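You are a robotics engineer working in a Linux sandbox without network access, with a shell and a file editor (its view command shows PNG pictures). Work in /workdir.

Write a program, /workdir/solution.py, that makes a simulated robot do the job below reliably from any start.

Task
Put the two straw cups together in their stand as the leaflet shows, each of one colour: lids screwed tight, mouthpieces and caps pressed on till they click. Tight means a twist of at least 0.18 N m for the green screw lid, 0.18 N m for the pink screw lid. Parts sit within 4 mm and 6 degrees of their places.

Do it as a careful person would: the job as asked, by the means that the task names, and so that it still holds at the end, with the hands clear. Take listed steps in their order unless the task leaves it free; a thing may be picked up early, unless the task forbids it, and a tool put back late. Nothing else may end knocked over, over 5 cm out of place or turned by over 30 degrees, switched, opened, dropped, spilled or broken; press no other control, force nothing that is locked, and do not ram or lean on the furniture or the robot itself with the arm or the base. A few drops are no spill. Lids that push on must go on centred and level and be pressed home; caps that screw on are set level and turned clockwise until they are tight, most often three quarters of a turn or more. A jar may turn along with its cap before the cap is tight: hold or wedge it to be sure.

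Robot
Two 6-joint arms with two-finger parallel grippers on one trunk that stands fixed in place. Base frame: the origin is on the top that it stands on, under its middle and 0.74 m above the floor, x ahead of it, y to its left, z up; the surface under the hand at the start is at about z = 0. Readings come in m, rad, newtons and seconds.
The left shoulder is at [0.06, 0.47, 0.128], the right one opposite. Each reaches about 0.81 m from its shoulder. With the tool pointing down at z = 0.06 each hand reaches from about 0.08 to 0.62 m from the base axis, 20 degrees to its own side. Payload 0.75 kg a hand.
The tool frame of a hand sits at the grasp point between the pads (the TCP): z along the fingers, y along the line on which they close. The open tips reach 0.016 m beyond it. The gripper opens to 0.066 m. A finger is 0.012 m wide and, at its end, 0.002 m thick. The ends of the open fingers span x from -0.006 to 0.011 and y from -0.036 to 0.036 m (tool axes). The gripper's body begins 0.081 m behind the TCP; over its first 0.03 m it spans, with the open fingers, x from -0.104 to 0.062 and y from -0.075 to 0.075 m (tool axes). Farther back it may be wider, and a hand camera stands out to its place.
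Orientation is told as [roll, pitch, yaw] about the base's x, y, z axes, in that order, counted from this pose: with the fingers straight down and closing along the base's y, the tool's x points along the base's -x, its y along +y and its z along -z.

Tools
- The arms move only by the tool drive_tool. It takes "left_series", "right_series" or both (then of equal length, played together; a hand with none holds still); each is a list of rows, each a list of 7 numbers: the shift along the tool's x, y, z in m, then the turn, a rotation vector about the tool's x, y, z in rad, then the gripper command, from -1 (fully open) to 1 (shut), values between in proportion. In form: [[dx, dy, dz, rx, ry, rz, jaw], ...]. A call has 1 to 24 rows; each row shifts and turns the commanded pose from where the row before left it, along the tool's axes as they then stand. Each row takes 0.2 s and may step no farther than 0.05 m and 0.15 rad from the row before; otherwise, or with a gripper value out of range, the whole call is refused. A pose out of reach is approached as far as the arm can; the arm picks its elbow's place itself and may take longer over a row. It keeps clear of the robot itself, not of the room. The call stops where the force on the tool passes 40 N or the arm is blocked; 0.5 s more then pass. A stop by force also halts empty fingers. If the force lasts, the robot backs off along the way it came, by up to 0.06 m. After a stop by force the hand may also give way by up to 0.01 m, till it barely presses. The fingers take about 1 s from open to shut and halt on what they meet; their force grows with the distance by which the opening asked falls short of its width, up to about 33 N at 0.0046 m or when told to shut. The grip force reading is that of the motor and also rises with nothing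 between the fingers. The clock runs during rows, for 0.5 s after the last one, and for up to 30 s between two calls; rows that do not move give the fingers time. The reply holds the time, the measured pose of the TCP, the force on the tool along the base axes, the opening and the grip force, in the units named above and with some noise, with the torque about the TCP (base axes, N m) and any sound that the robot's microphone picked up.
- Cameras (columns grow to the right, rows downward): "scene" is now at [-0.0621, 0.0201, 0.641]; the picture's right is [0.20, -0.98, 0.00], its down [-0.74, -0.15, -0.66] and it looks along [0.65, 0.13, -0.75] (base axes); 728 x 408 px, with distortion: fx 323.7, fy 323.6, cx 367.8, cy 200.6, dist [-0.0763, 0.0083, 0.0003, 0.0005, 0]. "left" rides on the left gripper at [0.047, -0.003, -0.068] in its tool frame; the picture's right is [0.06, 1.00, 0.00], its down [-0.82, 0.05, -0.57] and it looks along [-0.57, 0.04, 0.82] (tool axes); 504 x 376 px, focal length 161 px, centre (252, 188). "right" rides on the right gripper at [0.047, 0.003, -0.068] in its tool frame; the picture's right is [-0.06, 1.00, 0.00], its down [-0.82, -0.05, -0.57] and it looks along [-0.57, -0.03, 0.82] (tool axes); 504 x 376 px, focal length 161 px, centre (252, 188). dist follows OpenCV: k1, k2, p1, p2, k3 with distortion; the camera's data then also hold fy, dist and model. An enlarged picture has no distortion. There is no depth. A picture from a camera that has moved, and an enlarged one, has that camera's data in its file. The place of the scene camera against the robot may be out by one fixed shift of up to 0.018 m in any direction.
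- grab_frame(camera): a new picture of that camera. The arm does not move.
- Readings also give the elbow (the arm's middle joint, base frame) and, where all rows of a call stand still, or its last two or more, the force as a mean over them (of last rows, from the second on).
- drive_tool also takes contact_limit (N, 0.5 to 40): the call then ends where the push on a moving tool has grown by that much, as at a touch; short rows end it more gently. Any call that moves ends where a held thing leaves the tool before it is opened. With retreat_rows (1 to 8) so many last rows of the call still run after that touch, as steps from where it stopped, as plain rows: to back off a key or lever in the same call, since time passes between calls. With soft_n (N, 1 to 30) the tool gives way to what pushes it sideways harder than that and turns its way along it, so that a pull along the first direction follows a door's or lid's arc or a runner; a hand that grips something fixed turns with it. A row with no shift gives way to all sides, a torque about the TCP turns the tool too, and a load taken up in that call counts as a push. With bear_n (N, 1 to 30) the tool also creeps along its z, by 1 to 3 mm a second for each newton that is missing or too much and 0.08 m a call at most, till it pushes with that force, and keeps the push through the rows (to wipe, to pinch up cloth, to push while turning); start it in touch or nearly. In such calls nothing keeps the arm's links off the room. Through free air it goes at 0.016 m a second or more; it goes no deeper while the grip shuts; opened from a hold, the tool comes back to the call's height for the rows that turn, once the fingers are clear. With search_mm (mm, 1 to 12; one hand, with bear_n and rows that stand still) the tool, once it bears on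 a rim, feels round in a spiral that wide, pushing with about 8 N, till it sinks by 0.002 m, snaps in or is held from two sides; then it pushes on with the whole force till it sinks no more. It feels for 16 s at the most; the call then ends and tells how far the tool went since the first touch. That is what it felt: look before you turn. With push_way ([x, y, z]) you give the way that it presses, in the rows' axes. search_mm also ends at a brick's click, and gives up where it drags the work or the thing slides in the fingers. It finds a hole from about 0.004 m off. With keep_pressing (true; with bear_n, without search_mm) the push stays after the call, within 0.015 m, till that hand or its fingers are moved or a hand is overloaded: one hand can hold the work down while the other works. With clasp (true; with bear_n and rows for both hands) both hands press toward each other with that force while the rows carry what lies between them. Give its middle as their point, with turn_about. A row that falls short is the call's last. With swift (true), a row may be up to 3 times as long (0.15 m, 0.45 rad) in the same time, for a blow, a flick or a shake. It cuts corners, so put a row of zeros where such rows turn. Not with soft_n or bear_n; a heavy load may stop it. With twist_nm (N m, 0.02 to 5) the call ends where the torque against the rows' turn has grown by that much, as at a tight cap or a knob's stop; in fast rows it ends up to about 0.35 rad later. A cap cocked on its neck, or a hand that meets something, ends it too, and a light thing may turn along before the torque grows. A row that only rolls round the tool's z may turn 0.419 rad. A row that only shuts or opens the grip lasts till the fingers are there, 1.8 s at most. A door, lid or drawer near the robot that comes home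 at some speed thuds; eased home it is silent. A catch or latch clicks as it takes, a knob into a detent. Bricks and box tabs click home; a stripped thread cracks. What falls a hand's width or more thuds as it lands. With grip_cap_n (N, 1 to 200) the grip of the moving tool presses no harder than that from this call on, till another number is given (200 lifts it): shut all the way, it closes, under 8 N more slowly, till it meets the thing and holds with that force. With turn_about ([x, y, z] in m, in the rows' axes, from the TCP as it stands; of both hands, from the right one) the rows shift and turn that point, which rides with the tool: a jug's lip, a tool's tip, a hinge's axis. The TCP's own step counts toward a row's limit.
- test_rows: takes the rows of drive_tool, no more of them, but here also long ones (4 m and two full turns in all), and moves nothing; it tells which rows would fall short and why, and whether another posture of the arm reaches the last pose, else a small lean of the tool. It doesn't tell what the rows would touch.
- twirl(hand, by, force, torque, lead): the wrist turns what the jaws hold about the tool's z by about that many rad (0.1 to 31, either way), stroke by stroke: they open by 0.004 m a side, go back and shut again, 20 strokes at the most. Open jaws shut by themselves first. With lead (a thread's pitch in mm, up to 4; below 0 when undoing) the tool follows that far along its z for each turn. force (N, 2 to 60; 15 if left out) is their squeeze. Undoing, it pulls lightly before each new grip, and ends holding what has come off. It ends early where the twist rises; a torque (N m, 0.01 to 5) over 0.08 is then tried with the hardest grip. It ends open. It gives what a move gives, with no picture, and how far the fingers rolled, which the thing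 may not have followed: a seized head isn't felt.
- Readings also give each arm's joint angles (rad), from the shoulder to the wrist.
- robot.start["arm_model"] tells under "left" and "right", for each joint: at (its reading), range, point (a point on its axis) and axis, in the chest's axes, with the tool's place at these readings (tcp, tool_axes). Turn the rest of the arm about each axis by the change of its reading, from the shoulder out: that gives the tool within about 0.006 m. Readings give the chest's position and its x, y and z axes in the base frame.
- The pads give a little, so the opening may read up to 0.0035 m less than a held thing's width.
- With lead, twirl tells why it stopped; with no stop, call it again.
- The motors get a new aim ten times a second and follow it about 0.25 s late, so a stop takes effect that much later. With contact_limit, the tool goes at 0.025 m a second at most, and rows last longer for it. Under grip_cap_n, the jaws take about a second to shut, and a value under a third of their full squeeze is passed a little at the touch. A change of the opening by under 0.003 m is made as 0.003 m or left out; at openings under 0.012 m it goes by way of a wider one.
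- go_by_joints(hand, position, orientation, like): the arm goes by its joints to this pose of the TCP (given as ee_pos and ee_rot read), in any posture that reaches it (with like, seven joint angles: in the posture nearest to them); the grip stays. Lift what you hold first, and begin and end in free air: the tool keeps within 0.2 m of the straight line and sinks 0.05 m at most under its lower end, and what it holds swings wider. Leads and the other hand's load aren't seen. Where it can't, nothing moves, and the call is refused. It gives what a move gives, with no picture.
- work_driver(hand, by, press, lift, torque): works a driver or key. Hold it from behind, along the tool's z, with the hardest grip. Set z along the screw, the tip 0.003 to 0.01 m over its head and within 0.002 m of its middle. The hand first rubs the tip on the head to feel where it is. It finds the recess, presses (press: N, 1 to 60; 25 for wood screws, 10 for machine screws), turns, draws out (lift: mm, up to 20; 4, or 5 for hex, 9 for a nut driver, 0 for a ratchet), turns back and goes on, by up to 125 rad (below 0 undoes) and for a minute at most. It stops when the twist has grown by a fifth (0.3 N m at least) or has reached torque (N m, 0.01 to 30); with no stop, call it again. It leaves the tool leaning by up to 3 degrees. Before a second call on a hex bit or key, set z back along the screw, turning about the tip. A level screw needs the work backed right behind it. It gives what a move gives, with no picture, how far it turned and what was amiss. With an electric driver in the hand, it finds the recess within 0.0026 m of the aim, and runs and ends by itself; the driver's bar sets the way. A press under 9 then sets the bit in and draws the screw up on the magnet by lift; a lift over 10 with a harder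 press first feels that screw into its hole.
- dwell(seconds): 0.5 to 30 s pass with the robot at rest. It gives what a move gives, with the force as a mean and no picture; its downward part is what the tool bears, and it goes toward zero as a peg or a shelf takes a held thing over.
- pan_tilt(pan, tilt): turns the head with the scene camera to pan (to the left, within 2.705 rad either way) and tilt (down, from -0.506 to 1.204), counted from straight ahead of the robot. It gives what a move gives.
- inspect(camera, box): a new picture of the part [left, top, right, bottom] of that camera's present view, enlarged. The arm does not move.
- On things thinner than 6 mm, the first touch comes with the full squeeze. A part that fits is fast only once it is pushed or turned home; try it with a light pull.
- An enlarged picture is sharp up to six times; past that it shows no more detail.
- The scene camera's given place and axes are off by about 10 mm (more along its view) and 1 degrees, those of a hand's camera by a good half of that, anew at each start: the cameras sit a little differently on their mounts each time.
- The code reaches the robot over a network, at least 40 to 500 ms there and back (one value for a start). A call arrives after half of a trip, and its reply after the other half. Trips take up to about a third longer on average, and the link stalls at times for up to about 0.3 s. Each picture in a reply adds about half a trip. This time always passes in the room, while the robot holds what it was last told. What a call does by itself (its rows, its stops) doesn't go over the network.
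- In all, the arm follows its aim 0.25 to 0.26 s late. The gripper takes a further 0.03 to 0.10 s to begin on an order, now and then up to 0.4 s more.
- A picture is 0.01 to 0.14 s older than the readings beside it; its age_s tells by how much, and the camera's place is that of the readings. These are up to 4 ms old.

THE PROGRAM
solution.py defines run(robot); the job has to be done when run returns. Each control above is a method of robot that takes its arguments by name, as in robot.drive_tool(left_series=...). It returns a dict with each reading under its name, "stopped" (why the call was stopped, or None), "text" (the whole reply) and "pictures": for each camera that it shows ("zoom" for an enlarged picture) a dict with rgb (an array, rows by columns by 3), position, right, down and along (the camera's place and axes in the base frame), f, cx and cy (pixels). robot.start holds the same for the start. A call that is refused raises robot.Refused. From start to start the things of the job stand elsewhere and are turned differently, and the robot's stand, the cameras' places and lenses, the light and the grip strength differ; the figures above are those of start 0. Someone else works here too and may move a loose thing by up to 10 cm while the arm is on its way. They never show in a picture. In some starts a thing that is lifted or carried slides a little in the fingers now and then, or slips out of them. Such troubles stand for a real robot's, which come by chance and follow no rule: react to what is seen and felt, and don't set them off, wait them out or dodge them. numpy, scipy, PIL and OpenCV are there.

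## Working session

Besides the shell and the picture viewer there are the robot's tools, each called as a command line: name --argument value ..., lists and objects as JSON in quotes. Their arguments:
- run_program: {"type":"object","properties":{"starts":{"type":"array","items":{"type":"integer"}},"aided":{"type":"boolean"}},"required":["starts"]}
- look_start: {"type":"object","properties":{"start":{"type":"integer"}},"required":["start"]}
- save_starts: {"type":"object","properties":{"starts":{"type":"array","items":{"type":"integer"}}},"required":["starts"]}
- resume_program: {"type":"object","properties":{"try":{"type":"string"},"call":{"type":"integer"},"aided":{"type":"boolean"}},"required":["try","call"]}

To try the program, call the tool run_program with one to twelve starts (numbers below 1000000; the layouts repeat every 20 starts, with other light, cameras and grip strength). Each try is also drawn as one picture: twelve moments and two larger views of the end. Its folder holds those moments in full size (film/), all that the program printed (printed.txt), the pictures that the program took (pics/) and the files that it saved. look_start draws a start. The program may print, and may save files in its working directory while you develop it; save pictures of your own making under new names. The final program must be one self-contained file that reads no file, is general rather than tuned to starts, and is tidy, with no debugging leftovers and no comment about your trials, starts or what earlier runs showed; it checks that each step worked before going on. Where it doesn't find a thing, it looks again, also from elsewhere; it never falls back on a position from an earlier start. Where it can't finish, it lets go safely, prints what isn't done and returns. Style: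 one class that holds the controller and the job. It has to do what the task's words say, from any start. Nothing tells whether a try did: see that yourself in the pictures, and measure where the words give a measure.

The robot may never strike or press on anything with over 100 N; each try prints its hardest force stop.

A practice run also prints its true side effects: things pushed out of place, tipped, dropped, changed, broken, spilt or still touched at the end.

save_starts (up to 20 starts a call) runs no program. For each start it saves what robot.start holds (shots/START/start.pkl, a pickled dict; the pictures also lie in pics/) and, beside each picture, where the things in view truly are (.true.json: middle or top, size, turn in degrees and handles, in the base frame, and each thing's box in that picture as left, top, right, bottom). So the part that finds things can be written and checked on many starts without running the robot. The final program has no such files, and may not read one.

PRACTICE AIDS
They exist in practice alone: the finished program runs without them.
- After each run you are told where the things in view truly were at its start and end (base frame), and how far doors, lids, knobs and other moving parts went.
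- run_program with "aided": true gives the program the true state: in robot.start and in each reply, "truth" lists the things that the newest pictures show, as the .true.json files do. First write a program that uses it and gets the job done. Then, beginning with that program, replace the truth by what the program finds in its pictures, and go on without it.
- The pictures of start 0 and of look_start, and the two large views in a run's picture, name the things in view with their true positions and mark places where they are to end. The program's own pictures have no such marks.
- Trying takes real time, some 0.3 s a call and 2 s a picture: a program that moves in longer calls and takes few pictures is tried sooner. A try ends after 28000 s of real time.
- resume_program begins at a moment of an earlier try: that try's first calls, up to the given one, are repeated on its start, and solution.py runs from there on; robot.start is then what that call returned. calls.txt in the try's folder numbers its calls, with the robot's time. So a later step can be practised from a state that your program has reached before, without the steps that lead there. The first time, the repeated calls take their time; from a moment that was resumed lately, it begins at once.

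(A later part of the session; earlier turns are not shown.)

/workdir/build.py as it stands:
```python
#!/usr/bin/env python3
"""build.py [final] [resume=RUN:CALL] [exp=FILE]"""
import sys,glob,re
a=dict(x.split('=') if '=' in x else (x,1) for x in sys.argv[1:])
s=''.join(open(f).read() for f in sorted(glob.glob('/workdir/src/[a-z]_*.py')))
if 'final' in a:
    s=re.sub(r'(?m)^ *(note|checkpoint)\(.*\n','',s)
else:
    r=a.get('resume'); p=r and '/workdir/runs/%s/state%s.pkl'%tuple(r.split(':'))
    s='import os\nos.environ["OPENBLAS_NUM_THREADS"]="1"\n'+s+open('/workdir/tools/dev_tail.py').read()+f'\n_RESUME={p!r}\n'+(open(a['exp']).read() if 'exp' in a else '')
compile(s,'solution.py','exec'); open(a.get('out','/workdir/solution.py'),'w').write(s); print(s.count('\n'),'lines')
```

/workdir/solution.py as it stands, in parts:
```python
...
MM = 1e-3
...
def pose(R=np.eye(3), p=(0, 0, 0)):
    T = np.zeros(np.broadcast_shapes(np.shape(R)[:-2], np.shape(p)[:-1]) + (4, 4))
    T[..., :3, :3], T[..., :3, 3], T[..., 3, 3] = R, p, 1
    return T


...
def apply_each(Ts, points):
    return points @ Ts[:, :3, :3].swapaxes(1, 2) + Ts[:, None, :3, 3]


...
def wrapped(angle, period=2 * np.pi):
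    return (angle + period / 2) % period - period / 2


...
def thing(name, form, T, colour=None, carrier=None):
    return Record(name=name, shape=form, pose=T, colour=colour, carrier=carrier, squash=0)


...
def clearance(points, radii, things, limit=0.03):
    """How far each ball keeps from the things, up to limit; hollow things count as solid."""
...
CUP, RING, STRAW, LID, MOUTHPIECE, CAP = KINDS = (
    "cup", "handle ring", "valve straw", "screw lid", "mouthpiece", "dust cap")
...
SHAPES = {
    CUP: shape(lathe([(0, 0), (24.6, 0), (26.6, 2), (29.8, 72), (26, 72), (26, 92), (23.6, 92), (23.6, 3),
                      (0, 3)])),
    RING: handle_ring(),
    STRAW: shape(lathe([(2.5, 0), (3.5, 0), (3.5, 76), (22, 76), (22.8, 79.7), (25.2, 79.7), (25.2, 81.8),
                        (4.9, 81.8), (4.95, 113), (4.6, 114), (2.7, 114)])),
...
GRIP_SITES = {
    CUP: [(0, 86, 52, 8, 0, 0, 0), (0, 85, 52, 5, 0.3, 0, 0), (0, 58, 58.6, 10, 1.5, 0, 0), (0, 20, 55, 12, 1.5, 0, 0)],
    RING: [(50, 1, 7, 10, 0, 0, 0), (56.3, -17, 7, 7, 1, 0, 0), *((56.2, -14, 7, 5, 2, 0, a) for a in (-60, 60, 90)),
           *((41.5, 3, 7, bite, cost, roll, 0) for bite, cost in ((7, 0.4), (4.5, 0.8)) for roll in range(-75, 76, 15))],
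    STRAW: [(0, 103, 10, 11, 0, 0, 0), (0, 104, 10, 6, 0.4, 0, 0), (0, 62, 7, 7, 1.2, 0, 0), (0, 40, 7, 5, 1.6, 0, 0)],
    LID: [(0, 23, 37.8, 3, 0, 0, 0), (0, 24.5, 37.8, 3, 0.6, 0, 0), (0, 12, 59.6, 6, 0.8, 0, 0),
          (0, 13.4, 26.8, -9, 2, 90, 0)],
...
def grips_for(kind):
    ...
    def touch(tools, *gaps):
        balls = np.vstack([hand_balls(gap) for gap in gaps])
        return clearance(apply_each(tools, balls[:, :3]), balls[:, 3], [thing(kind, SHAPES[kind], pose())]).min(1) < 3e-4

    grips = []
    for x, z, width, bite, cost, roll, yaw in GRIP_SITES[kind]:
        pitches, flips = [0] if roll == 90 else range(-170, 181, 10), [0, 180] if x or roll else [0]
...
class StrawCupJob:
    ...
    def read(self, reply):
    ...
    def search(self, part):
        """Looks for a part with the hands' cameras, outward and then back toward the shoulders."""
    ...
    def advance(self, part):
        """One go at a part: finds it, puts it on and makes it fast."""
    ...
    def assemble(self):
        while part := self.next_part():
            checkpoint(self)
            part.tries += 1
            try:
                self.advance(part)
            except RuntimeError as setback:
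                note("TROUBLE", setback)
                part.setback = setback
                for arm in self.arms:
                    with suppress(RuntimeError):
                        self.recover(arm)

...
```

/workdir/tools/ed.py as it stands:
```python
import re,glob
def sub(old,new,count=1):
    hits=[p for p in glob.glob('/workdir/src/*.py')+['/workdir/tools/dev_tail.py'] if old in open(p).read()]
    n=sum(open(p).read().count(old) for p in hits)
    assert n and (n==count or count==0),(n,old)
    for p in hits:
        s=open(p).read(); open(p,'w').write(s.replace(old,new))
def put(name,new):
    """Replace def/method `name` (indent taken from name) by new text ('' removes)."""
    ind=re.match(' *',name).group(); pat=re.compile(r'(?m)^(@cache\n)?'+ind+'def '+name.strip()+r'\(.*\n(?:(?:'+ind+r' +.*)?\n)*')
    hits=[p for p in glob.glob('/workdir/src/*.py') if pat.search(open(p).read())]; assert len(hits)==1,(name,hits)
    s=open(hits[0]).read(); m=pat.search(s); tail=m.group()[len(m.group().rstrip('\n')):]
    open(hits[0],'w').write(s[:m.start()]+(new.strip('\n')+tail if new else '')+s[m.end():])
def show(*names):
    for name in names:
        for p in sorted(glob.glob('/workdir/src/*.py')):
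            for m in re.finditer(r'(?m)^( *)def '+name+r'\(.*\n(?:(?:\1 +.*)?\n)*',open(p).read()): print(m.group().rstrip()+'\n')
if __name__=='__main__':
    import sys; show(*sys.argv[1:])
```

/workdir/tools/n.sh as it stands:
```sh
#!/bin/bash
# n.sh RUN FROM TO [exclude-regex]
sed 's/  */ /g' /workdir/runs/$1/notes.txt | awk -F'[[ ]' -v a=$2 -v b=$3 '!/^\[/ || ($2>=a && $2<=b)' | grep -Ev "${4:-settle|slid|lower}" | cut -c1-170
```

resume_program --try "039_start214" --call 66 --aided true

```text
start 214: the program ran to its end; ended at 249 s after 71 calls; force stops 0; side effects: none; picture: runs/041_start214/film.png
truly, at the start (base frame, m): green cup middle [0.482, 0.229, 0.055], turned -19.0 degrees; green handle ring middle [0.442, 0.38, 0.019], turned -57.0 degrees; green valve straw middle [0.221, 0.007, 0.021], turned 89.0 degrees; pink cup middle [0.329, -0.202, 0.055], turned 66.0 degrees; pink handle ring middle [0.438, -0.285, 0.039], turned -90.0 degrees; pink valve straw middle [0.219, -0.045, 0.024], turned 84.0 degrees; green screw lid middle [0.123, 0.271, 0.014], turned 159.0 degrees; green mouthpiece middle [0.257, 0.125, 0.017], turned 5.0 degrees; green dust cap middle [0.179, 0.157, 0.022], turned -7.0 degrees; pink screw lid middle [0.275, -0.29, 0.023], turned -90.0 degrees; pink mouthpiece middle [0.282, -0.042, 0.017], turned -163.0 degrees; pink dust cap middle [0.19, -0.326, 0.022], turned -102.0 degrees; white cup stand middle [0.36, 0.0, 0.024], turned -90.0 degrees; straw cup board middle [0.36, 0.0, 0.044], turned -90.0 degrees; straw cup leaflet middle [0.635, 0.0, 0.133], turned -90.0 degrees
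truly, at the end (base frame, m): green cup middle [0.359, 0.067, 0.065], turned -30.0 degrees; green handle ring middle [0.442, 0.38, 0.019], turned -57.0 degrees; green valve straw middle [0.221, 0.007, 0.021], turned 89.0 degrees; pink cup middle [0.329, -0.202, 0.055], turned 66.0 degrees; pink handle ring middle [0.438, -0.285, 0.039], turned -90.0 degrees; pink valve straw middle [0.219, -0.045, 0.024], turned 84.0 degrees; green screw lid middle [0.123, 0.271, 0.014], turned 159.0 degrees; green mouthpiece middle [0.257, 0.125, 0.017], turned 5.0 degrees; green dust cap middle [0.179, 0.157, 0.022], turned -7.0 degrees; pink screw lid middle [0.275, -0.29, 0.023], turned -90.0 degrees; pink mouthpiece middle [0.282, -0.042, 0.017], turned -163.0 degrees; pink dust cap middle [0.19, -0.326, 0.022], turned -102.0 degrees; yellow t-shirt middle [0.335, 0.618, 0.032], its own corners (two of the hem, then the upper outer ends) [[0.34, 0.539, 0.001], [0.332, 0.611, 0.001], [0.434, 0.667, 0.001], [0.259, 0.563, 0.001]], the middle of its top edge [0.358, 0.702, 0.005], 21% lying open
Not done: the pink cup (not begun).
Not done: the green handle ring (not begun).
Not done: the pink handle ring (not begun).
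Not done: the green valve straw (not begun).
Not done: the pink valve straw (not begun).
Not done: the green screw lid (not begun).
Not done: the pink screw lid (not begun).
Not done: the green mouthpiece (not begun).
Not done: the pink mouthpiece (not begun).
Not done: the green dust cap (not begun).
Not done: the pink dust cap (not begun).
```

```bash
cd /workdir; tools/n.sh 041_start214 0 400 'lower|slid' | cut -c1-170 | head -50; echo; tools/n.sh 039_start212 670 712 'lower|settle' | cut -c1-170; echo;  tools/n.sh 039_start217 452 480  | cut -c1-170
```

```text
[66 o0] checkpoint 0
[71 o0] stand [ 0.04 -0.06 0. -0. -0. 0.09]
[75 o2] found green cup [756.45 238.14 29.77] 85.92 False 0.50 0.00 1.00
[76 o3] plan green cup left 2.00 0.30 1.76 0.24 tilt 62.19 40.00 52.00 65.00 0
[79 o3] WIDER green cup 0.23 99 0.30 53
[79 o5] measure [ 0.92 -1.99 -0.16 -0.06 -0.02 -0. ] green cup 0.92 114 1.00 12 
[79 o5] rival [750.98 260.65 27.63] 87.41 2.50 40.20
[79 o5] pick moved [ 7.17 25.79 -3.59 -1.78 0.85 -14.79] 3.48 -1.64
[80 o5] plan green cup left 3.94 1.50 3.55 0.39 tilt 58.69 50.00 52.00 59.00 0
[83 o7] measure [ 0.24 -0.81 -0.52 -0.03 0.01 -0.03] green cup 0.94 106 0.96 28 
[83 o7] pick moved [-0.09 -0.08 0.09 -0.07 -0.03 -0.21] 0.87 1.00
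[85 o7] settle [ 2.49 -5.56 -0.19] 4.30
[86 o7] settle [ 0.25 -4.29 0.05] 2.60
[87 o7] settle [-0.02 -3.02 -0.21] 3.70
[88 o7] settle [-0.84 -1.07 -0.44] 4.10
[89 o7] settle [ 0.28 5.17 -0.52] 2.00
[90 o7] settle [ 0.4 4.99 -0.15] 2.40
[91 o7] settle [ 0.65 4.78 -0.04] 3.40
[93 o7] gripped 51.00 52.00 14.10
[95 o8] measure [ 0.22 -0.82 -0.51 -0.03 0.01 -0.03] green cup 1.00 67 0.95 44 
[95 o8] in hand [ 0.98 -0.14 -1.05 -0.28 1.55 0.42] 0.00
[95 o8] TROUBLE no free way for the left arm
[95 o8] checkpoint 196.20
[96 o9] measure [ 0. 0. 0. -0. 0. -0.] green cup 0.98 66 0.95 42 
[96 o9] in hand [ 0.99 -0.08 -1.05 -0.22 1.59 0.35] 0.00
[100 o11] measure [ 0.41 0.73 0.19 -0.03 0.22 -0.15] green cup 0.99 149 0.97 156 
[100 o11] off green cup [ 0.64 1.33 42.97] 0.94 0.00 mate [ 0.48 68.02 19. ] 0.00
[103 o13] measure [ 0.89 0.63 0.37 -0.12 0.22 -0.23] green cup 0.99 143 0.96 165 
[103 o13] off green cup [ 2.74 1.6 31.94] 0.92 0.00 mate [ 0.48 68.02 19. ] 0.00
[112 o15] measure [ 0.79 0.51 -0.09 -0.11 0.23 -0.27] green cup 1.00 132 0.96 171 
[112 o15] off green cup [-0.29 -0.12 22.26] 0.93 0.00 mate [ 0.56 68.02 19. ] 0.00
[121 o17] measure [ 1.02 0.34 0.09 0.05 0.16 -0.25] green cup 0.98 104 0.98 171 
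[121 o17] off green cup [-0.22 0.53 14.47] 1.01 0.00 mate [ 0.62 67.97 19. ] 0.00
[136 o19] measure [ 0.67 -0.27 0.16 0.15 0.06 -0.28] green cup 0.99 127 0.96 254 
[136 o19] off green cup [-0.65 -0.6 0.54] 0.29 0.00 mate [ 0.56 67.93 19. ] 0.00
[136 o19] checkpoint 242.90
[137 o19] cpu 7.11 sim 248.80

[670 o147] HEARD snap
[670 o147] press [ 0.82 -0.53 4.49] (-2.40 2.00 8.00) 9.20
[674 o147] slid [-0.08 0.67 0.09 0.04 0.04 0.23]
[674 o147] checkpoint 1119.30
[679 o147] stand [-0.38 0.18 0. -0. -0. 0.09]
[679 o148] plan pink mouthpiece left 1.01 0.30 0.64 0.37 tilt 34.93 50.00 17.00 30.00 0
[682 o150] measure [-1.06 -0.18 0.68 0.02 0.24 0.05] pink mouthpiece 1.00 20 0.00 0 
[682 o150] pick moved [ 0.35 0.91 -0.08 -2.51 1.43 0.8 ] 5.56 5.10
[683 o150] slid [-0.79 1.2 0.68 -0.41 0.27 0.03]
[684 o150] slid [-0.78 2.03 -2.02 0.44 0.32 -0.07]
[687 o150] gripped 10.10 17.00 11.20
[688 o150] slid [-0.02 -1.91 4.01 -0.28 0.25 -0.14]
[689 o151] measure [-0.79 -0.17 0.93 0.02 0.27 0.03] pink mouthpiece 1.00 43 0.00 0 
[689 o151] in hand [-0.97 0.89 -2.28 -0.11 5.82 0.8 ] 34.72
[692 o153] measure [-0.71 0.38 -0.27 -0.07 0.12 -0.08] pink mouthpiece 1.00 8 1.00 5 
[692 o153] TROUBLE the pink mouthpiece isn't where it should be
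[692 o153] checkpoint 1152.80
[693 o154] measure [-0.6 0.69 -0.35 -0.04 0.13 -0.18] pink mouthpiece 0.00 0 0.00 0 
[693 o154] in hand [-0.98 0.9 -2.81 -0.29 6.69 1.04] 32.98
[696 o156] measure [-0.8 0.41 0.62 -0.09 0. -0.15] pink mouthpiece 1.00 41 1.00 8 
[696 o156] off pink mouthpiece [-1.27 0.64 27.79] 1.38 0.63 mate [ 1.01 -68.95 30.93] 0.54
[697 o156] slid [ 0.34 0.03 0.4 -0.04 -0.23 0.29]
[699 o158] measure [-1.09 0.47 0.72 -0.14 -0.03 -0.02] pink mouthpiece 1.00 39 1.00 9 
[699 o158] off pink mouthpiece [-0.72 0.03 25.71] 0.28 0.52 mate [ 0.89 -69.06 30.94] 0.51
[711 o160] measure [-1.12 0.2 0.32 -0.12 -0.05 0.02] pink mouthpiece 1.00 34 1.00 13 
[711 o160] off pink mouthpiece [ 1.01 0.17 16.06] 0.51 0.90 mate [ 0.77 -69.05 30.97] 0.49

[456 o107] stand [-0.29 -0.02 -0. -0. -0. -0.1 ]
[456 o108] plan pink screw lid right 0.09 0.00 0.01 0.07 tilt 10.02 10.00 37.80 50.80 0
[459 o110] measure [ 0.35 -0.33 0.11 -0.07 0.02 -0.08] pink screw lid 0.96 109 0.87 70 
[459 o110] pick moved [ 0.1 0.15 0.44 0.06 0.67 -0.02] 21.07 21.77
[464 o110] gripped 0.00 37.80 11.80
[464 o110] TROUBLE the fingers missed the pink screw lid
[467 o110] checkpoint 603.00
[472 o110] stand [-0.29 -0.02 -0. -0. -0. -0.11]
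[472 o110] found pink screw lid [ 322.74 -209.18 23.12] 0.99 True 0.98 0.00 0.94
[472 o111] plan pink screw lid right 0.92 0.80 0.82 0.10 tilt 9.08 10.00 59.60 66.00 0
[475 o113] measure [ 0.6 1.11 0.5 -0.32 0.29 -0.2 ] pink screw lid 0.99 118 0.99 73 
[475 o113] pick moved [-0.23 0.31 0.58 0.05 0.84 -0.01] 7.77 8.41
[480 o113] gripped 58.90 59.60 19.10
```

```bash
cd /workdir; rm -rf src_041; cp -r src src_041; ./build.py final; awk 'length>120{print FILENAME": "FNR": "length}' solution.py; python3 -m pyflakes solution.py 2>&1 | head; grep -n '#' solution.py; sed -n 1,205p solution.py
```

```text
1915 lines
solution.py: 1035: 121
solution.py: 1054: 121
python3.13: No module named pyflakes
23:# ---------------------------------------------------------------------------- poses
92:# ---------------------------------------------------------------------------- shapes
204:# ---------------------------------------------------------------------------- the kit, in mm
257:TIGHT = 0.235  # N m: the 0.18 that are asked for, and a margin for the wrist's friction
258:TWIST_NOISE = 0.135  # N m by which a single reading has to pass that
259:# Where the fingertips bear on a part to fasten it, in mm: the height on the part and their gap.
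291:# ---------------------------------------------------------------------------- vision
619:# ---------------------------------------------------------------------------- finding things
846:# ---------------------------------------------------------------------------- the arms
868:# The robot keeps its hands and wrists out of this space round each foot.
978:# ---------------------------------------------------------------------------- planning
1030:# Where a part may be held, in mm: x, z, width and the depth of the tips beyond that point;
1031:# then a cost and the angles in degrees by which the line of closing is turned from y, about x and about z.
1043:# Manners of taking it: how much wider the fingers open in mm, by how many degrees they may stand
1044:# askew, so that a lying part swings into line as they close, and a cost.
1101:# ---------------------------------------------------------------------------- the job
1130:    # ------------------------------------------------------------------------ what is where
1181:    # ------------------------------------------------------------------------ moving
1312:    # ------------------------------------------------------------------------ looking
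1507:    # ------------------------------------------------------------------------ fetching a part
1626:    # ------------------------------------------------------------------------ putting it on
1687:    # ------------------------------------------------------------------------ making it fast
1764:            with suppress(RuntimeError):  # a stop by force only eases the push
1832:    # ------------------------------------------------------------------------ the steps
"""Assembles the green and the pink straw cup in their stand.

The parts are found by fitting their shapes to the edges in the cameras' pictures. The same
fit tells where each hand truly is and how a part sits in its fingers, so every grasp and every
insertion is aimed by sight, and every step is checked before the next one begins.
"""
from contextlib import suppress
from functools import cache
from itertools import chain, product
from types import SimpleNamespace as Record

import cv2
import numpy as np
from numpy.linalg import inv as inverse
from scipy.linalg import block_diag
from scipy.spatial import ConvexHull

MM = 1e-3
DEG = np.pi / 180
EX, EY, EZ = np.eye(3)


# ---------------------------------------------------------------------------- poses

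def rot(vector):
    return cv2.Rodrigues(np.asarray(vector, float).reshape(3, 1))[0]


def rotvec(R):
    """Rotation vector of a matrix, exact for small angles too."""
    skew = np.array([R[2, 1] - R[1, 2], R[0, 2] - R[2, 0], R[1, 0] - R[0, 1]]) / 2
    sine, cosine = np.linalg.norm(skew), (np.trace(R[:3, :3]) - 1) / 2
    if sine > 1e-4:
        return skew * np.arctan2(sine, cosine) / sine
    return skew if cosine > 0 else cv2.Rodrigues(np.ascontiguousarray(R[:3, :3]))[0].ravel()


def about(axis, angles):
    """Rotation matrices about one axis, for any array of angles."""
    angles, cross = np.asarray(angles, float)[..., None, None], np.cross(np.eye(3), axis)
    return np.eye(3) + np.sin(angles) * cross + (1 - np.cos(angles)) * (cross @ cross)


def pose(R=np.eye(3), p=(0, 0, 0)):
    T = np.zeros(np.broadcast_shapes(np.shape(R)[:-2], np.shape(p)[:-1]) + (4, 4))
    T[..., :3, :3], T[..., :3, 3], T[..., 3, 3] = R, p, 1
    return T


def apply(T, points):
    return np.asarray(points) @ T[:3, :3].T + T[:3, 3]


def apply_each(Ts, points):
    return points @ Ts[:, :3, :3].swapaxes(1, 2) + Ts[:, None, :3, 3]


def nudged(T, shift=(0, 0, 0), turn=(0, 0, 0)):
    """T shifted and turned about its own origin, along the base axes."""
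    return pose(rot(turn) @ T[:3, :3], T[:3, 3] + shift)


def difference(A, B):
    """The shift and the turn that nudge B into A."""
    return np.r_[A[:3, 3] - B[:3, 3], rotvec(A[:3, :3] @ B[:3, :3].T)]


def norm(v):
    return np.sqrt(np.sum(np.square(v), axis=-1))


def unit(v):
    return v / np.maximum(norm(v), 1e-12)[..., None]


def swing(a, b):
    """The smallest rotation that turns direction a into b."""
    axis = np.cross(a, b)
    if norm(axis) < 1e-9:
        axis = np.cross(a, EX if abs(a[0]) < 0.9 else EY) * 1e-10
    return rot(unit(axis) * np.arctan2(norm(axis), np.dot(a, b)))


def tilt_of(T):
    return np.arccos(np.clip(T[2, 2], -1, 1))


def wrapped(angle, period=2 * np.pi):
    return (angle + period / 2) % period - period / 2


# ---------------------------------------------------------------------------- shapes

def lathe(profile, frame=None):
    """A solid of revolution; the profile lists (radius, height) in mm, anticlockwise."""
    return Record(profile=np.array(profile, float) * MM, frame=pose() if frame is None else frame)


def rod(a, b, radius):
    a, b = np.array(a, float), np.array(b, float)
    length = norm(b - a)
    return lathe([(0, 0), (radius, 0), (radius, length), (0, length)],
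                 pose(swing(EZ, unit(b - a)), a * MM))


def block(corners):
    """The convex solid around the corners (mm), with its faces and its edges."""
    corners = np.array(corners, float) * MM
    hull = ConvexHull(corners)
    edges = [np.r_[corners[np.delete(face, k)].ravel(), hull.equations[i, :3], hull.equations[j, :3]]
             for i, face in enumerate(hull.simplices) for k, j in enumerate(hull.neighbors[i])
             if i < j and hull.equations[i, :3] @ hull.equations[j, :3] < 0.99]
    return Record(corners=corners, planes=np.unique(hull.equations.round(8), axis=0),
                  edges=np.array(edges))


def box(xs, ys, zs):
    return block([(x, y, z) for x in xs for y in ys for z in zs])


def shape(*solids):
    """Joins solids to the tables that the renderer and the collision test work on."""
    lathes = [s for s in solids if hasattr(s, "profile")]
    blocks = [s for s in solids if hasattr(s, "planes")]
    cones, circles, pieces = [], [], [b.corners for b in blocks]
    bounds = [(pose(p=(p.min(0) + p.max(0)) / 2), np.ptp(p, axis=0) / 2) for p in pieces]
    skin = list(pieces)
    spokes = about(EZ, np.arange(20) * np.pi / 10)[:, :, 0]
    for solid in lathes:
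        place = np.r_[solid.frame[:3, 3], solid.frame[:3, 2]]
        start, end = solid.profile, np.roll(solid.profile, -1, axis=0)
        normals = unit((end - start)[:, ::-1] * (1, -1))
        see_through = start[:, 0].min() > 0.7 * start[:, 0].max()
        if see_through:
            cuts = apply(solid.frame, spokes[:, None] * start[:, :1] + EZ * start[:, 1:])
            pieces += list(np.concatenate([cuts, np.roll(cuts, 1, axis=0)], 1))
        for a, b, before, normal in zip(start, end, np.roll(normals, 1, axis=0), normals):
            if a[0] > 0 or b[0] > 0:
                cones.append(np.r_[place, a, b + (0, 1e-5 * (a[1] == b[1])), normal])
            if a[0] > 0:
                circles.append(np.r_[place, solid.frame[:3, 0], a, before, normal])
            if normal[0] > 0:
                hoops = [apply(solid.frame, spokes * r + EZ * z)
                         for r, z in np.linspace(a, b, 2 + int(norm(b - a) / 0.015))]
                pieces += [] if see_through else [np.vstack([hoops[0], hoops[-1]])]
                skin.append(np.vstack(hoops)[::1 if a[0] > 0.015 else 5])
                bounds.append((solid.frame @ pose(p=EZ * (a[1] + b[1]) / 2),
                               (max(a[0], b[0]), np.inf, (b[1] - a[1]) / 2)))
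    points = np.vstack(pieces)
    centre = (points.min(0) + points.max(0)) / 2
    return Record(blocks=blocks, cones=np.reshape(cones, (-1, 12)), circles=np.reshape(circles, (-1, 15)),
                  points=points, splits=np.cumsum([len(p) for p in pieces])[:-1], skin=np.vstack(skin),
                  frames=np.array([T for T, _ in bounds]), halves=np.array([h for _, h in bounds]),
                  centre=centre, radius=norm(points - centre).max() * 1.02)


def thing(name, form, T, colour=None, carrier=None):
    return Record(name=name, shape=form, pose=T, colour=colour, carrier=carrier, squash=0)


def without(things, *left_out):
    return [item for item in things if not any(item is other for other in left_out)]


def squashed(item):
    """The thing's pose, narrowed as far as it gives between the fingers."""
    if not item.squash:
        return item.pose
    hand = item.carrier.pose
    return hand @ np.diag([1, 1 - item.squash, 1, 1]) @ inverse(hand) @ item.pose


def middle_of(item):
    return apply(item.pose, item.shape.centre)


def clearance(points, radii, things, limit=0.03):
    """How far each ball keeps from the things, up to limit; hollow things count as solid."""
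    frames = np.concatenate([item.pose @ item.shape.frames for item in things])
    halves = np.concatenate([item.shape.halves for item in things])
    flat = np.ascontiguousarray(points.reshape(-1, 3).T, np.float32)
    radii = np.broadcast_to(radii, points.shape[:-1]).ravel()
    result = np.full(len(radii), limit)
    if not len(radii):
        return result.reshape(points.shape[:-1])
    low, high = flat - radii.astype(np.float32), flat + radii.astype(np.float32)
    lowest, highest = low.min(1), high.max(1)
    for T, half in zip(frames, halves):
        is_round = np.isinf(half[1])
        extent = np.abs(T[:3, :3]) @ (half[[0, 0, 2]] if is_round else half) + limit
        start, end = np.float32(T[:3, 3] - extent), np.float32(T[:3, 3] + extent)
        if np.any(start > highest) or np.any(end < lowest):
            continue
        near = np.flatnonzero(np.all((high > start[:, None]) & (low < end[:, None]), 0))
        local = np.abs((flat[:, near].T - T[:3, 3]) @ T[:3, :3])
        if is_round:
            local[:, 0] = np.hypot(local[:, 0], local[:, 1])
        local -= half
        distance = norm(np.maximum(local, 0)) + np.minimum(local.max(1), 0)
        result[near] = np.minimum(result[near], distance - radii[near])
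    return result.reshape(points.shape[:-1])


# ---------------------------------------------------------------------------- the kit, in mm
```

```bash
cd /workdir; cat src/c_vision.py | sed -n 1,255p
```

```text
# ---------------------------------------------------------------------------- vision

def camera_pose(picture):
    u, _, vt = np.linalg.svd(np.c_[picture["right"], picture["down"], picture["along"]])
    return pose(u @ vt, picture["position"])


def colour_maps(image):
    """How green and how pink each pixel is, from 0 to 1; wood and greys are neither."""
    logs = cv2.log(image + 10)
    red, blue = logs[..., 0] - logs[..., 1], logs[..., 2] - logs[..., 1]
    magenta = 0.85 * red + 0.52 * blue
    green = np.minimum(-magenta - 0.12, 1.5 * (-red - 0.02)) / 0.16
    pink = np.minimum(magenta - 0.12, blue + 0.30) / 0.12
    return np.clip(np.dstack([green, pink]), 0, 1)


def view_of(picture, body, mount=None):
    """A picture whose camera sits at mount on body, a record with a pose."""
    image = cv2.GaussianBlur(picture["rgb"].astype(np.float32), (0, 0), 0.8)
    return Record(layers=np.dstack([np.sqrt(image + 4), colour_maps(image)]), f=picture["f"],
                  centre=np.array([picture["cx"], picture["cy"]]) - 0.5,
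                  size=np.array(image.shape[1::-1]), body=body,
                  mount=pose() if mount is None else mount)


def eye_of(view):
    return view.body.pose @ view.mount


def project(view, points):
    """Pixels and depths of points."""
    local = apply(inverse(eye_of(view)), points)
    depth = local[..., 2:]
    return view.centre + view.f * local[..., :2] / np.maximum(depth, 5 * MM), depth[..., 0]


def rays(view, pixels):
    flat = (np.asarray(pixels, float) - view.centre) / view.f
    return unit(np.concatenate([flat, np.ones_like(flat[..., :1])], -1)) @ eye_of(view)[:3, :3].T


def on_level(view, pixels, height):
    """Where the rays through the pixels meet a level plane."""
    eye, ray = eye_of(view)[:3, 3], rays(view, pixels)
    return eye + ray * ((height - eye[2]) / np.minimum(ray[..., 2:], -1e-3))


def hit_cones(cones, eye, ray):
    axis, (r0, z0, r1, z1) = cones[:, 3:6], cones[:, 6:10].T
    start = eye - cones[:, :3]
    height = np.sum(start * axis, 1)
    start = start - height[:, None] * axis
    slope = (r1 - r0) / (z1 - z0)
    radius = r0 + slope * (height - z0)
    climb = ray @ axis.T
    a = 1 - climb ** 2 * (1 + slope ** 2) + 1e-15
    b = ray @ start.T - climb * (slope * radius)
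    square = b * b - a * (np.sum(start ** 2, 1) - radius ** 2)
    t = (-b - np.sqrt(np.abs(square)) * np.sign(z1 - z0)) / a
    share = (height - z0 + t * climb) / (z1 - z0)
    t[(square < 0) | (np.abs(share - 0.5) > 0.5) | (t < 0)] = np.inf
    k = t.argmin(1)
    t = t[np.arange(len(ray)), k]
    point = eye + ray * np.minimum(t, 9)[:, None] - cones[k, :3]
    outward = unit(point - np.sum(point * axis[k], 1)[:, None] * axis[k])
    return t, outward * cones[k, 10:11] + axis[k] * cones[k, 11:12]


def hit_block(planes, eye, ray):
    rate = ray @ planes[:, :3].T + 1e-15
    t = -(planes[:, :3] @ eye + planes[:, 3]) / rate
    entry = np.where(rate < 0, t, -np.inf)
    first = entry.max(1)
    met = (first < np.where(rate > 0, t, np.inf).min(1)) & (first > 0)
    return np.where(met, first, np.inf), planes[entry.argmax(1), :3]


def cast(things, eye, ray):
    """Distance, index of the thing (-1 for none) and surface normal where each ray first hits."""
    distance, index, normal = np.full(len(ray), np.inf), np.full(len(ray), -1), np.zeros_like(ray)
    for i, item in enumerate(things):
        form, R = item.shape, item.pose[:3, :3]
        middle = apply(item.pose, form.centre) - eye
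        beyond = middle @ middle - form.radius ** 2
        near = np.flatnonzero(ray @ middle > (np.sqrt(beyond) if beyond > 0 else -9))
        if not len(near):
            continue
        back = inverse(squashed(item))
        aim = ray[near] @ back[:3, :3].T
        local = apply(back, eye), unit(aim)
        hits = [hit_block(b.planes, *local) for b in form.blocks]
        if len(form.cones):
            hits.append(hit_cones(form.cones, *local))
        for t, facing in hits:
            t /= norm(aim)
            closer = t < distance[near]
            k = near[closer]
            distance[k], index[k], normal[k] = t[closer], i, facing[closer] @ R.T
    return distance, index, normal


def spread(counts):
    """Item numbers and evenly spaced shares for so many samples of each item."""
    counts = np.asarray(counts, int)
    item = np.repeat(np.arange(len(counts)), counts)
    return item, (np.arange(len(item)) - (np.cumsum(counts) - counts)[item] + 0.5) / counts[item]


def contour(item, view, spacing):
    """Rows of point, tangent, outward direction and silhouette flag along a thing's edges."""
    form, T = item.shape, squashed(item)
    eye = apply(inverse(T), eye_of(view)[:3, 3])
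    step = max(spacing * norm(form.centre - eye) / view.f, 0.8 * MM)
    rows = []

    def creases(points, tangents, first, second):
        sight = eye - points
        front = np.sum(first * sight, 1) > 0, np.sum(second * sight, 1) > 0
        outline = front[0] != front[1]
        keep = outline | front[0] & (np.sum(first * second, 1) < 0.8)
        rows.append(np.c_[points, tangents, unit(first + second), outline][keep])

    if len(form.cones):
        k, share = spread(np.clip(2 * np.pi * form.circles[:, 9] / step, 6, 90))
        c, angle = form.circles[k], 2 * np.pi * share[:, None]
        axis = c[:, 3:6]
        out = c[:, 6:9] * np.cos(angle) + np.cross(axis, c[:, 6:9]) * np.sin(angle)
        creases(c[:, :3] + out * c[:, 9:10] + axis * c[:, 10:11], np.cross(axis, out),
                out * c[:, 11:12] + axis * c[:, 12:13], out * c[:, 13:14] + axis * c[:, 14:15])
        k, share = spread(np.minimum(norm(form.cones[:, 8:10] - form.cones[:, 6:8]) / step + 0.5, 30))
        c = form.cones[k]
        axis, offset = c[:, 3:6], eye - c[:, :3]
        height = np.sum(offset * axis, 1)
        offset = offset - height[:, None] * axis
        cosine = (c[:, 10] * c[:, 6] + c[:, 11] * (c[:, 7] - height)) / (c[:, 10] * norm(offset) + 1e-12)
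        keep, cosine = (np.abs(cosine) < 1) & (c[:, 10] > 0), np.clip(cosine, -1, 1)[:, None]
        run = c[:, 8:10] - c[:, 6:8]
        at = c[:, 6:8] + run * share[:, None]
        for side in (1, -1):
            out = unit(offset) * cosine + np.cross(axis, unit(offset)) * side * np.sqrt(1 - cosine ** 2)
            rows.append(np.c_[c[:, :3] + out * at[:, :1] + axis * at[:, 1:],
                              unit(out * run[:, :1] + axis * run[:, 1:]),
                              out * c[:, 10:11] + axis * c[:, 11:12], keep][keep])
    for solid in form.blocks:
        k, share = spread(np.clip(norm(solid.edges[:, 3:6] - solid.edges[:, :3]) / step, 1, 60))
        e = solid.edges[k]
        creases(e[:, :3] + (e[:, 3:6] - e[:, :3]) * share[:, None], unit(e[:, 3:6] - e[:, :3]),
                e[:, 6:9], e[:, 9:12])
    rows = np.vstack(rows)
    return np.c_[apply(T, rows[:, :3]), rows[:, 3:6] @ T[:3, :3].T, rows[:, 6:9] @ T[:3, :3].T, rows[:, 9]]


def expected_edges(view, matched, others, spacing):
    """The points on the matched things where the picture should show an edge."""
    rows = np.vstack([np.c_[c, np.full(len(c), i)]
                      for i, c in enumerate(contour(item, view, spacing) for item in matched)])
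    pixel, depth = project(view, rows[:, :3])
    inside = (depth > 0.02) & np.all((pixel > 4) & (pixel < view.size - 5), 1)
    rows, pixel = rows[inside], pixel[inside]
    everything, eye = matched + others, eye_of(view)[:3, 3]
    sight = rows[:, :3] + rows[:, 6:9] * 0.05 * MM - eye
    visible = cast(everything, eye, unit(sight))[0] > norm(sight) - 1.5 * MM
    rows, pixel = rows[visible], pixel[visible]
    across = unit(project(view, rows[:, :3] + rows[:, 3:6] * 1e-4)[0] - pixel)[:, ::-1] * (1, -1)
    outward = project(view, rows[:, :3] + rows[:, 6:9] * 1e-4)[0] - pixel
    across *= np.where(np.sum(across * outward, 1) < 0, -1, 1)[:, None]
    beside = pixel + across * np.array([-2.2, -0.4, 0.4, 2.5])[:, None, None]
    _, index, normal = cast(everything, eye, rays(view, beside.reshape(-1, 2)))
    index, normal = index.reshape(4, -1), normal.reshape(4, -1, 3)
    palette = list(COLOURS) + ["wood", "white", "black", None]
    codes = np.array([palette.index(t.colour) for t in everything] + [len(palette)])
    owner = rows[:, 10].astype(int)
    own = codes[index] == codes[owner]
    clear = np.all(codes[index] != palette.index(None), 0)
    border = own[0] & own[1] & ~own[2] & ~own[3] & (rows[:, 9] > 0)
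    alike = np.sum(normal[:-1] * normal[1:], -1) > 0.8
    shading = own.all(0) & alike[0] & alike[2] & ~alike[1]
    keep = clear & (border | shading)
    hue = np.where(border & (codes[owner] < len(COLOURS)), codes[owner], -1)
    return Record(point=rows[keep, :3], pixel=pixel[keep], across=across[keep], owner=owner[keep],
                  hue=hue[keep], border=border[keep])


def sample(layers, pixels):
    pixels = pixels.astype(np.float32)
    return cv2.remap(layers, pixels[..., 0], pixels[..., 1], cv2.INTER_LINEAR,
                     borderMode=cv2.BORDER_REPLICATE)


def seen_edges(view, edges, reach):
    """Up to three offsets across each expected edge at which the picture has one (inf for none)."""
    if not len(edges.pixel):
        return np.zeros((0, 3))
    steps = np.arange(-reach - 3, reach + 4)
    line = edges.pixel[:, None] + edges.across[:, None] * steps[:, None]
    along = edges.across[:, None, ::-1] * (1.5, -1.5)
    strip = sum(sample(view.layers, line + k * along) for k in (-1, 0, 1)) / 3
    coloured = edges.hue[:, None] >= 0
    change = strip[:, 3:-1, :3] - strip[:, 1:-3, :3]
    slope = np.hypot(norm(change), 3 * coloured * (change @ (0.85, -1.37, 0.52)))
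    tint = strip[np.arange(len(strip)), :, 3 + np.maximum(edges.hue, 0)]
    drop = (tint[:, :-4] - tint[:, 4:])[:, 1:-1]
    before, here, after = slope[:, :-2], slope[:, 1:-1], slope[:, 2:]
    tinted = (drop > 0.2) | (drop > -0.1) & (here > 1) & (tint[:, :reach + 2].max(1, keepdims=True) > 0.3)
    peak = (here >= before) & (here > after) & np.where(coloured, tinted, here > 0.3)
    strength = np.where(peak, np.where(coloured, (drop + 0.15) * here, here), 0)
    offset = steps[3:-3] + (before - after) / (2 * (before - 2 * here + after) - 1e-9)
    best = np.argsort(-strength, 1)[:, :3]
    strength = np.take_along_axis(strength, best, 1)
    return np.where(strength > 0.3 * strength[:, :1], np.take_along_axis(offset, best, 1), np.inf)


def edge_rates(view, edges, matched, bodies):
    """How far each edge moves across itself, in pixels, as the bodies shift, turn and are squashed."""
    eye = eye_of(view)
    local = apply(inverse(eye), edges.point)
    slant = -np.sum(edges.across * local[:, :2], 1) / local[:, 2]
    push = np.c_[edges.across, slant] @ eye[:3, :3].T * (view.f / local[:, 2:])
    columns = [np.zeros((len(push), 0))]
    for body in bodies:
        rides = np.array([item is body or item.carrier is body for item in matched], float)
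        sign = rides[edges.owner] - (view.body is body)
        hand = (getattr(body, "carrier", None) or body).pose
        pinch = (hand[:3, 3] - edges.point) @ hand[:3, 1] * (push @ hand[:3, 1])
        columns.append(np.c_[push, np.cross(edges.point - body.pose[:3, 3], push), pinch] * sign[:, None])
    return np.hstack(columns), norm(push)


def nearest(offsets, expected):
    return offsets[np.arange(len(offsets)), np.abs(offsets - expected[:, None]).argmin(1)]


def stiffness(shift, turn, squash=1e-8):
    """Information matrix for a pose known to so many mm and degrees along the base axes."""
    return np.diag(1 / np.r_[np.broadcast_to(shift, 3) * MM, np.broadcast_to(turn, 3) * DEG, squash] ** 2)


def pinched(item):
    """Information matrix for a held part, which can slide and pivot between the pads."""
    hand, change = item.carrier.pose, np.eye(7)
    change[:3, :3] = change[3:6, 3:6] = hand[:3, :3].T
    change[:3, 3:6] = hand[:3, :3].T @ np.cross(np.eye(3), item.pose[:3, 3] - apply(hand, PAD))
    return change.T @ stiffness((1, 0.4, 1), (0.8, 2, 0.8), JOINTS[item.kind].give) @ change


def lying(item, play):
    """Information matrix for a part at rest, whose height and tilt have little play."""
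    change = np.eye(7)
    change[:3, 3:6] = np.cross(np.eye(3), item.pose[:3, 3] - middle_of(item))
    return change.T @ stiffness((2, 2, 0.15 * play), (1.2 * play, 1.2 * play, 4)) @ change


def fit(sights, free, reaches=(10, 5, 3), spacing=7):
    """Moves the free bodies till the matched things' edges lie on those of the pictures.
```

```bash
cd /workdir/tools; PYTHONPATH=. python3 - <<'E'
from ed import *
sub('''    CUP: [(0, 86, 52, 8, 0, 0, 0), (0, 85, 52, 5, 0.3, 0, 0), (0, 58, 58.6, 10, 1.5, 0, 0), (0, 20, 55, 12, 1.5, 0, 0)],
''','''    CUP: [(0, 86, 52, 8, 0, 0, 0), (0, 85, 52, 5, 0.3, 0, 0), (0, 58, 58.6, 10, 1.5, 0, 0),
          (0, 20, 55, 12, 1.5, 0, 0)],
''')
sub('''        return clearance(apply_each(tools, balls[:, :3]), balls[:, 3], [thing(kind, SHAPES[kind], pose())]).min(1) < 3e-4

    grips = []
''','''        return clearance(apply_each(tools, balls[:, :3]), balls[:, 3], [part]).min(1) < 0.3 * MM

    part, grips = thing(kind, SHAPES[kind], pose()), []
''')
sub('''                self.advance(part)
            except RuntimeError as setback:''','''                self.advance(part)
            except Exception as setback:''')
sub('''        except RuntimeError as setback:
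            print(f"Can't begin: {setback}.")''','''        except Exception as setback:
            print(f"Can't go on: {setback}.")''')
E
cat > lint.py <<'E'
import ast,re,collections
s=open('/workdir/solution.py').read(); t=ast.parse(s)
words=collections.Counter(re.findall(r'\w+',s))
for n in ast.walk(t):
    if isinstance(n,(ast.FunctionDef,ast.ClassDef)):
        if words[n.name]<2: print('unused def',n.name)
    if isinstance(n,ast.FunctionDef):
        st={x.id for x in ast.walk(n) if isinstance(x,ast.Name) and isinstance(x.ctx,ast.Store)}|{a.arg for a in n.args.args}
        ld={x.id for x in ast.walk(n) if isinstance(x,ast.Name) and isinstance(x.ctx,ast.Load)}
        if st-ld-{'_'}: print(n.name,'unused',st-ld-{'_'})
ld={x.id for x in ast.walk(t) if isinstance(x,ast.Name) and isinstance(x.ctx,ast.Load)}
for n in t.body:
    if isinstance(n,ast.Assign):
        for x in ast.walk(n):
            if isinstance(x,ast.Name) and isinstance(x.ctx,ast.Store) and x.id not in ld: print('unused const',x.id)
    if isinstance(n,ast.FunctionDef) and n.name not in ld: print('unused fn',n.name)
at={x.attr for x in ast.walk(t) if isinstance(x,ast.Attribute) and isinstance(x.ctx,ast.Load)}
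for n in ast.walk(t):
    if isinstance(n,ast.Call) and getattr(n.func,'id','')=='Record':
        for k in n.keywords:
            if k.arg and k.arg not in at: print('unused field',k.arg,n.lineno)
    if isinstance(n,ast.Attribute) and isinstance(n.ctx,ast.Store) and n.attr not in at: print('unused attr',n.attr,n.lineno)
for i,l in enumerate(s.split('\n')):
    if len(l)>120: print('long',i+1)
print([w for w in ('truth','open','note','checkpoint','pickle','os') if re.search(r'\b'+w+r'[(.\["]',s)])
E
cd ..; ./build.py final; python3 tools/lint.py; sed -n 1,135p src/d_find.py
```

```text
1916 lines
unused def wrapped
unused def __init__
lift_for unused {'self'}
strain unused {'self'}
unused fn wrapped
long 1036
[]
# ---------------------------------------------------------------------------- finding things

def mosaic(pictures, f=780.0):
    """Joins enlarged pictures from one camera pose to one large picture."""
    centres = [np.array([p["cx"], p["cy"]]) for p in pictures]
    low = np.min([-c / p["f"] for c, p in zip(centres, pictures)], 0)
    high = np.max([(p["rgb"].shape[1::-1] - c) / p["f"] for c, p in zip(centres, pictures)], 0)
    size, centre = tuple(((high - low) * f / 2).astype(int) * 2), -low * f
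    total = np.zeros(size[::-1] + (4,), np.float32)
    for own_centre, picture in zip(centres, pictures):
        scale = f / picture["f"]
        ramps = [np.minimum(np.arange(n), np.arange(n)[::-1]).clip(0, 20) for n in picture["rgb"].shape[:2]]
        weight = np.outer(*ramps).astype(np.float32)[..., None]
        total += cv2.warpAffine(np.dstack([picture["rgb"] * weight, weight]),
                                np.c_[np.eye(2) * scale, centre - 0.5 - scale * (own_centre - 0.5)], size)
    return dict(pictures[0], rgb=total[..., :3] / (total[..., 3:] + 1e-6), f=f, cx=centre[0], cy=centre[1])


def find_stand(view):
    """The rough pose of the board under the stand, and the colours of the left and right socket."""
    cell = 3 * MM
    xs, ys = np.arange(0.1, 0.6, cell), np.arange(-0.45, 0.45, cell)
    spots = np.stack(np.broadcast_arrays(xs[:, None], ys, 0.03), -1)
    above = sample(view.layers, project(view, spots)[0])
    tint, light = above[..., 3:].max(-1), np.log(above[..., :3].min(-1))
    grid = np.stack(np.mgrid[-25:26, -48:49, 0:1], -1)[:, :, 0] * cell
    options = []
    for yaw in np.arange(-20, 21, 4) * DEG:
        x, y, _ = np.moveaxis(np.abs(grid @ about(EZ, yaw)), -1, 0) / MM
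        radius = np.hypot(x, y - 68)
        socket = np.abs(radius - 31) < 4
        plate, around = (x < 36) & (y < 110) & (np.abs(radius - 31) > 12), (x > 58) | (y > 122)
        score = sum(cv2.filter2D(layer, -1, np.float32(plus / plus.sum() - minus / minus.sum()))
                    for layer, plus, minus in ((tint, socket, plate), (light, plate, around)))
        i, j = np.unravel_index(score.argmax(), score.shape)
        options.append((score[i, j], yaw, i, j))
    score, yaw, i, j = max(options)
    if score < 0.4:
        return None, None
    green = above[max(i - 14, 0):i + 15, :, 3] - above[max(i - 14, 0):i + 15, :, 4]
    green_left = green[:, j:j + 36].sum() > green[:, max(j - 36, 0):j].sum()
    return pose(about(EZ, yaw), (xs[i], ys[j], 0)), COLOURS[::1 if green_left else -1]


def find_leaflet(view, board):
    """The pose of the bright sheet that leans back behind the board."""
    border = np.array([(0, y, 0, 0, 0, 1) for y in np.linspace(-0.2, 0.2, 30)]
                      + [(0, 0.21 * side, z, 0, -side, 0) for side in (1, -1) for z in np.linspace(0, 0.15, 20)])
    x, y, yaw = np.mgrid[0.12:0.26:0.003, -0.09:0.09:0.003, -0.1:0.11:0.025].reshape(3, -1)
    poses = board.pose @ pose(about(EZ, yaw) @ about(EY, 28 * DEG), np.c_[x, y, 0 * x])
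    light = np.log(view.layers[..., :3].sum(-1))
    inside, outside = (sample(light, project(view, apply_each(poses, border[:, :3] + border[:, 3:] * step))[0])
                       for step in (3 * MM, -3 * MM))
    return poses[np.clip(inside - outside, -0.1, 0.1).sum(1).argmax()]


def silhouette(view, form, T, margin=0):
    """The pixels that a shape covers at half the picture's size: a mask and its top left corner."""
    pixels, depth = project(view, apply(T, form.points))
    pixels = np.clip((pixels - 0.5) / 2, -300, view.size / 2 + 300)
    corner = np.floor(pixels.min(0)).astype(int) - margin - 1
    size = np.ceil(pixels.max(0)).astype(int) + margin + 2 - corner
    mask = np.zeros(size[::-1] * 2, np.uint8)
    if depth.max() > 0.02:
        for piece in np.split(np.int32(((pixels - corner) * 2 + 0.5) * 16), form.splits):
            cv2.fillConvexPoly(mask, cv2.convexHull(piece), 255, shift=4)
    return cv2.resize(mask, tuple(size), interpolation=cv2.INTER_AREA) / np.float32(255), corner


def window(image, corner, size):
    """A part of an image, with zeros where it lies outside."""
    return cv2.warpAffine(image, np.c_[np.eye(2), -np.asarray(corner)], tuple(map(int, size)),
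                          flags=cv2.INTER_NEAREST)


def covered(view, things):
    size = view.size // 2
    total = np.zeros(size[::-1], np.float32)
    for item in things:
        mask, corner = silhouette(view, item.shape, item.pose)
        total = np.maximum(total, window(mask, -corner, size))
    return total


def evidence(view, colour, known):
    """For each pixel: 1 if it has the colour, -1 if not, 0 where a thing could be hidden."""
    tints = cv2.resize(view.layers[..., 3:], tuple(view.size // 2), interpolation=cv2.INTER_AREA)
    own, other = tints[..., COLOURS.index(colour)], tints[..., 1 - COLOURS.index(colour)]
    grow = np.ones((3, 3), np.uint8)
    alike = cv2.dilate(covered(view, [item for item in known if item.colour == colour]), grow)
    screens = covered(view, [item for item in known if item.colour is None or "post" in item.name])
    return (own - (1 - own) * (1 - cv2.dilate(np.maximum(other, screens), grow))) * (1 - alike)


def resting_poses(kind, tilts):
    """The ways in which a part can lie on a level top, with its middle over the origin."""
    form, poses = SHAPES[kind], []
    for tilt in tilts:
        count = (36 if kind == STRAW else 24) if tilt % 180 else 12 if kind == RING else 1
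        for yaw in np.arange(count) * (10 if kind == STRAW else 15) * DEG:
            R = about(EZ, yaw) @ about(EX, tilt * DEG)
            poses.append(pose(R, np.r_[-(R @ form.centre)[:2], -(form.points @ R[2]).min()]))
    return poses


def alike_poses(a, b, shift=0.015, turn=35 * DEG):
    crossed = a.kind == RING and abs(a.pose[:3, 0] @ b.pose[:3, 0]) < np.cos(turn)
    return (norm(middle_of(a) - middle_of(b)) < shift and a.pose[:3, 2] @ b.pose[:3, 2] > np.cos(turn)
            and not crossed)


def spun_like(part, T):
    """Of the poses in which the part looks as it does now, the one nearest to T."""
    options = part.pose @ pose(about(EZ, np.arange(0, 360, 180 if part.kind == RING else 1) * DEG))
    return options[np.sum(options[:, :3, :3] * T[:3, :3], (1, 2)).argmax()]


def placed(part, T):
    return Record(**{**vars(part), "pose": T, "carrier": None, "squash": 0})


def set_down(view, item, supports):
    """Slides a thing along the line of sight till it rests on the supports; False if it can't."""
    slides = np.arange(-64, 50)[:, None] * 0.7 * MM * unit(middle_of(item) - eye_of(view)[:3, 3])
    skin = middle_of(item) + (apply(item.pose, item.shape.skin) - middle_of(item)) * (0.96, 0.96, 1)
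    gaps = clearance(skin + slides[:, None], 0, supports).min(1)
    best = np.argmin(np.abs(gaps) + 0.15 * norm(slides))
    item.pose = nudged(item.pose, slides[best])
    return abs(gaps[best]) < 5 * MM


def guesses(view, parts, weights, ignored, perched=False):
    """Poses at which the parts' silhouettes cover the patches of their colour, lying or perched on a cup."""
    seen = np.uint8(weights > 0.3)
    count, labels, boxes, _ = cv2.connectedComponentsWithStats(cv2.dilate(seen & ~ignored, np.ones((5, 5))))
```

```bash
cd /workdir/tools; sed -n 1036p ../solution.py; PYTHONPATH=. python3 - <<'E'
from ed import *
sub('''def wrapped(angle, period=2 * np.pi):
    return (angle + period / 2) % period - period / 2


''','')
sub('''           *((41.5, 3, 7, bite, cost, roll, 0) for bite, cost in ((7, 0.4), (4.5, 0.8)) for roll in range(-75, 76, 15))],
''','''           *((41.5, 3, 7, bite, cost, roll, 0) for bite, cost in ((7, 0.4), (4.5, 0.8))
             for roll in range(-75, 76, 15))],
''')
E
cd ..; ./build.py final; python3 tools/lint.py; cp solution.py final_v1.py
```

```text
           *((41.5, 3, 7, bite, cost, roll, 0) for bite, cost in ((7, 0.4), (4.5, 0.8)) for roll in range(-75, 76, 15))],
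1913 lines
unused def __init__
lift_for unused {'self'}
strain unused {'self'}
[]
```

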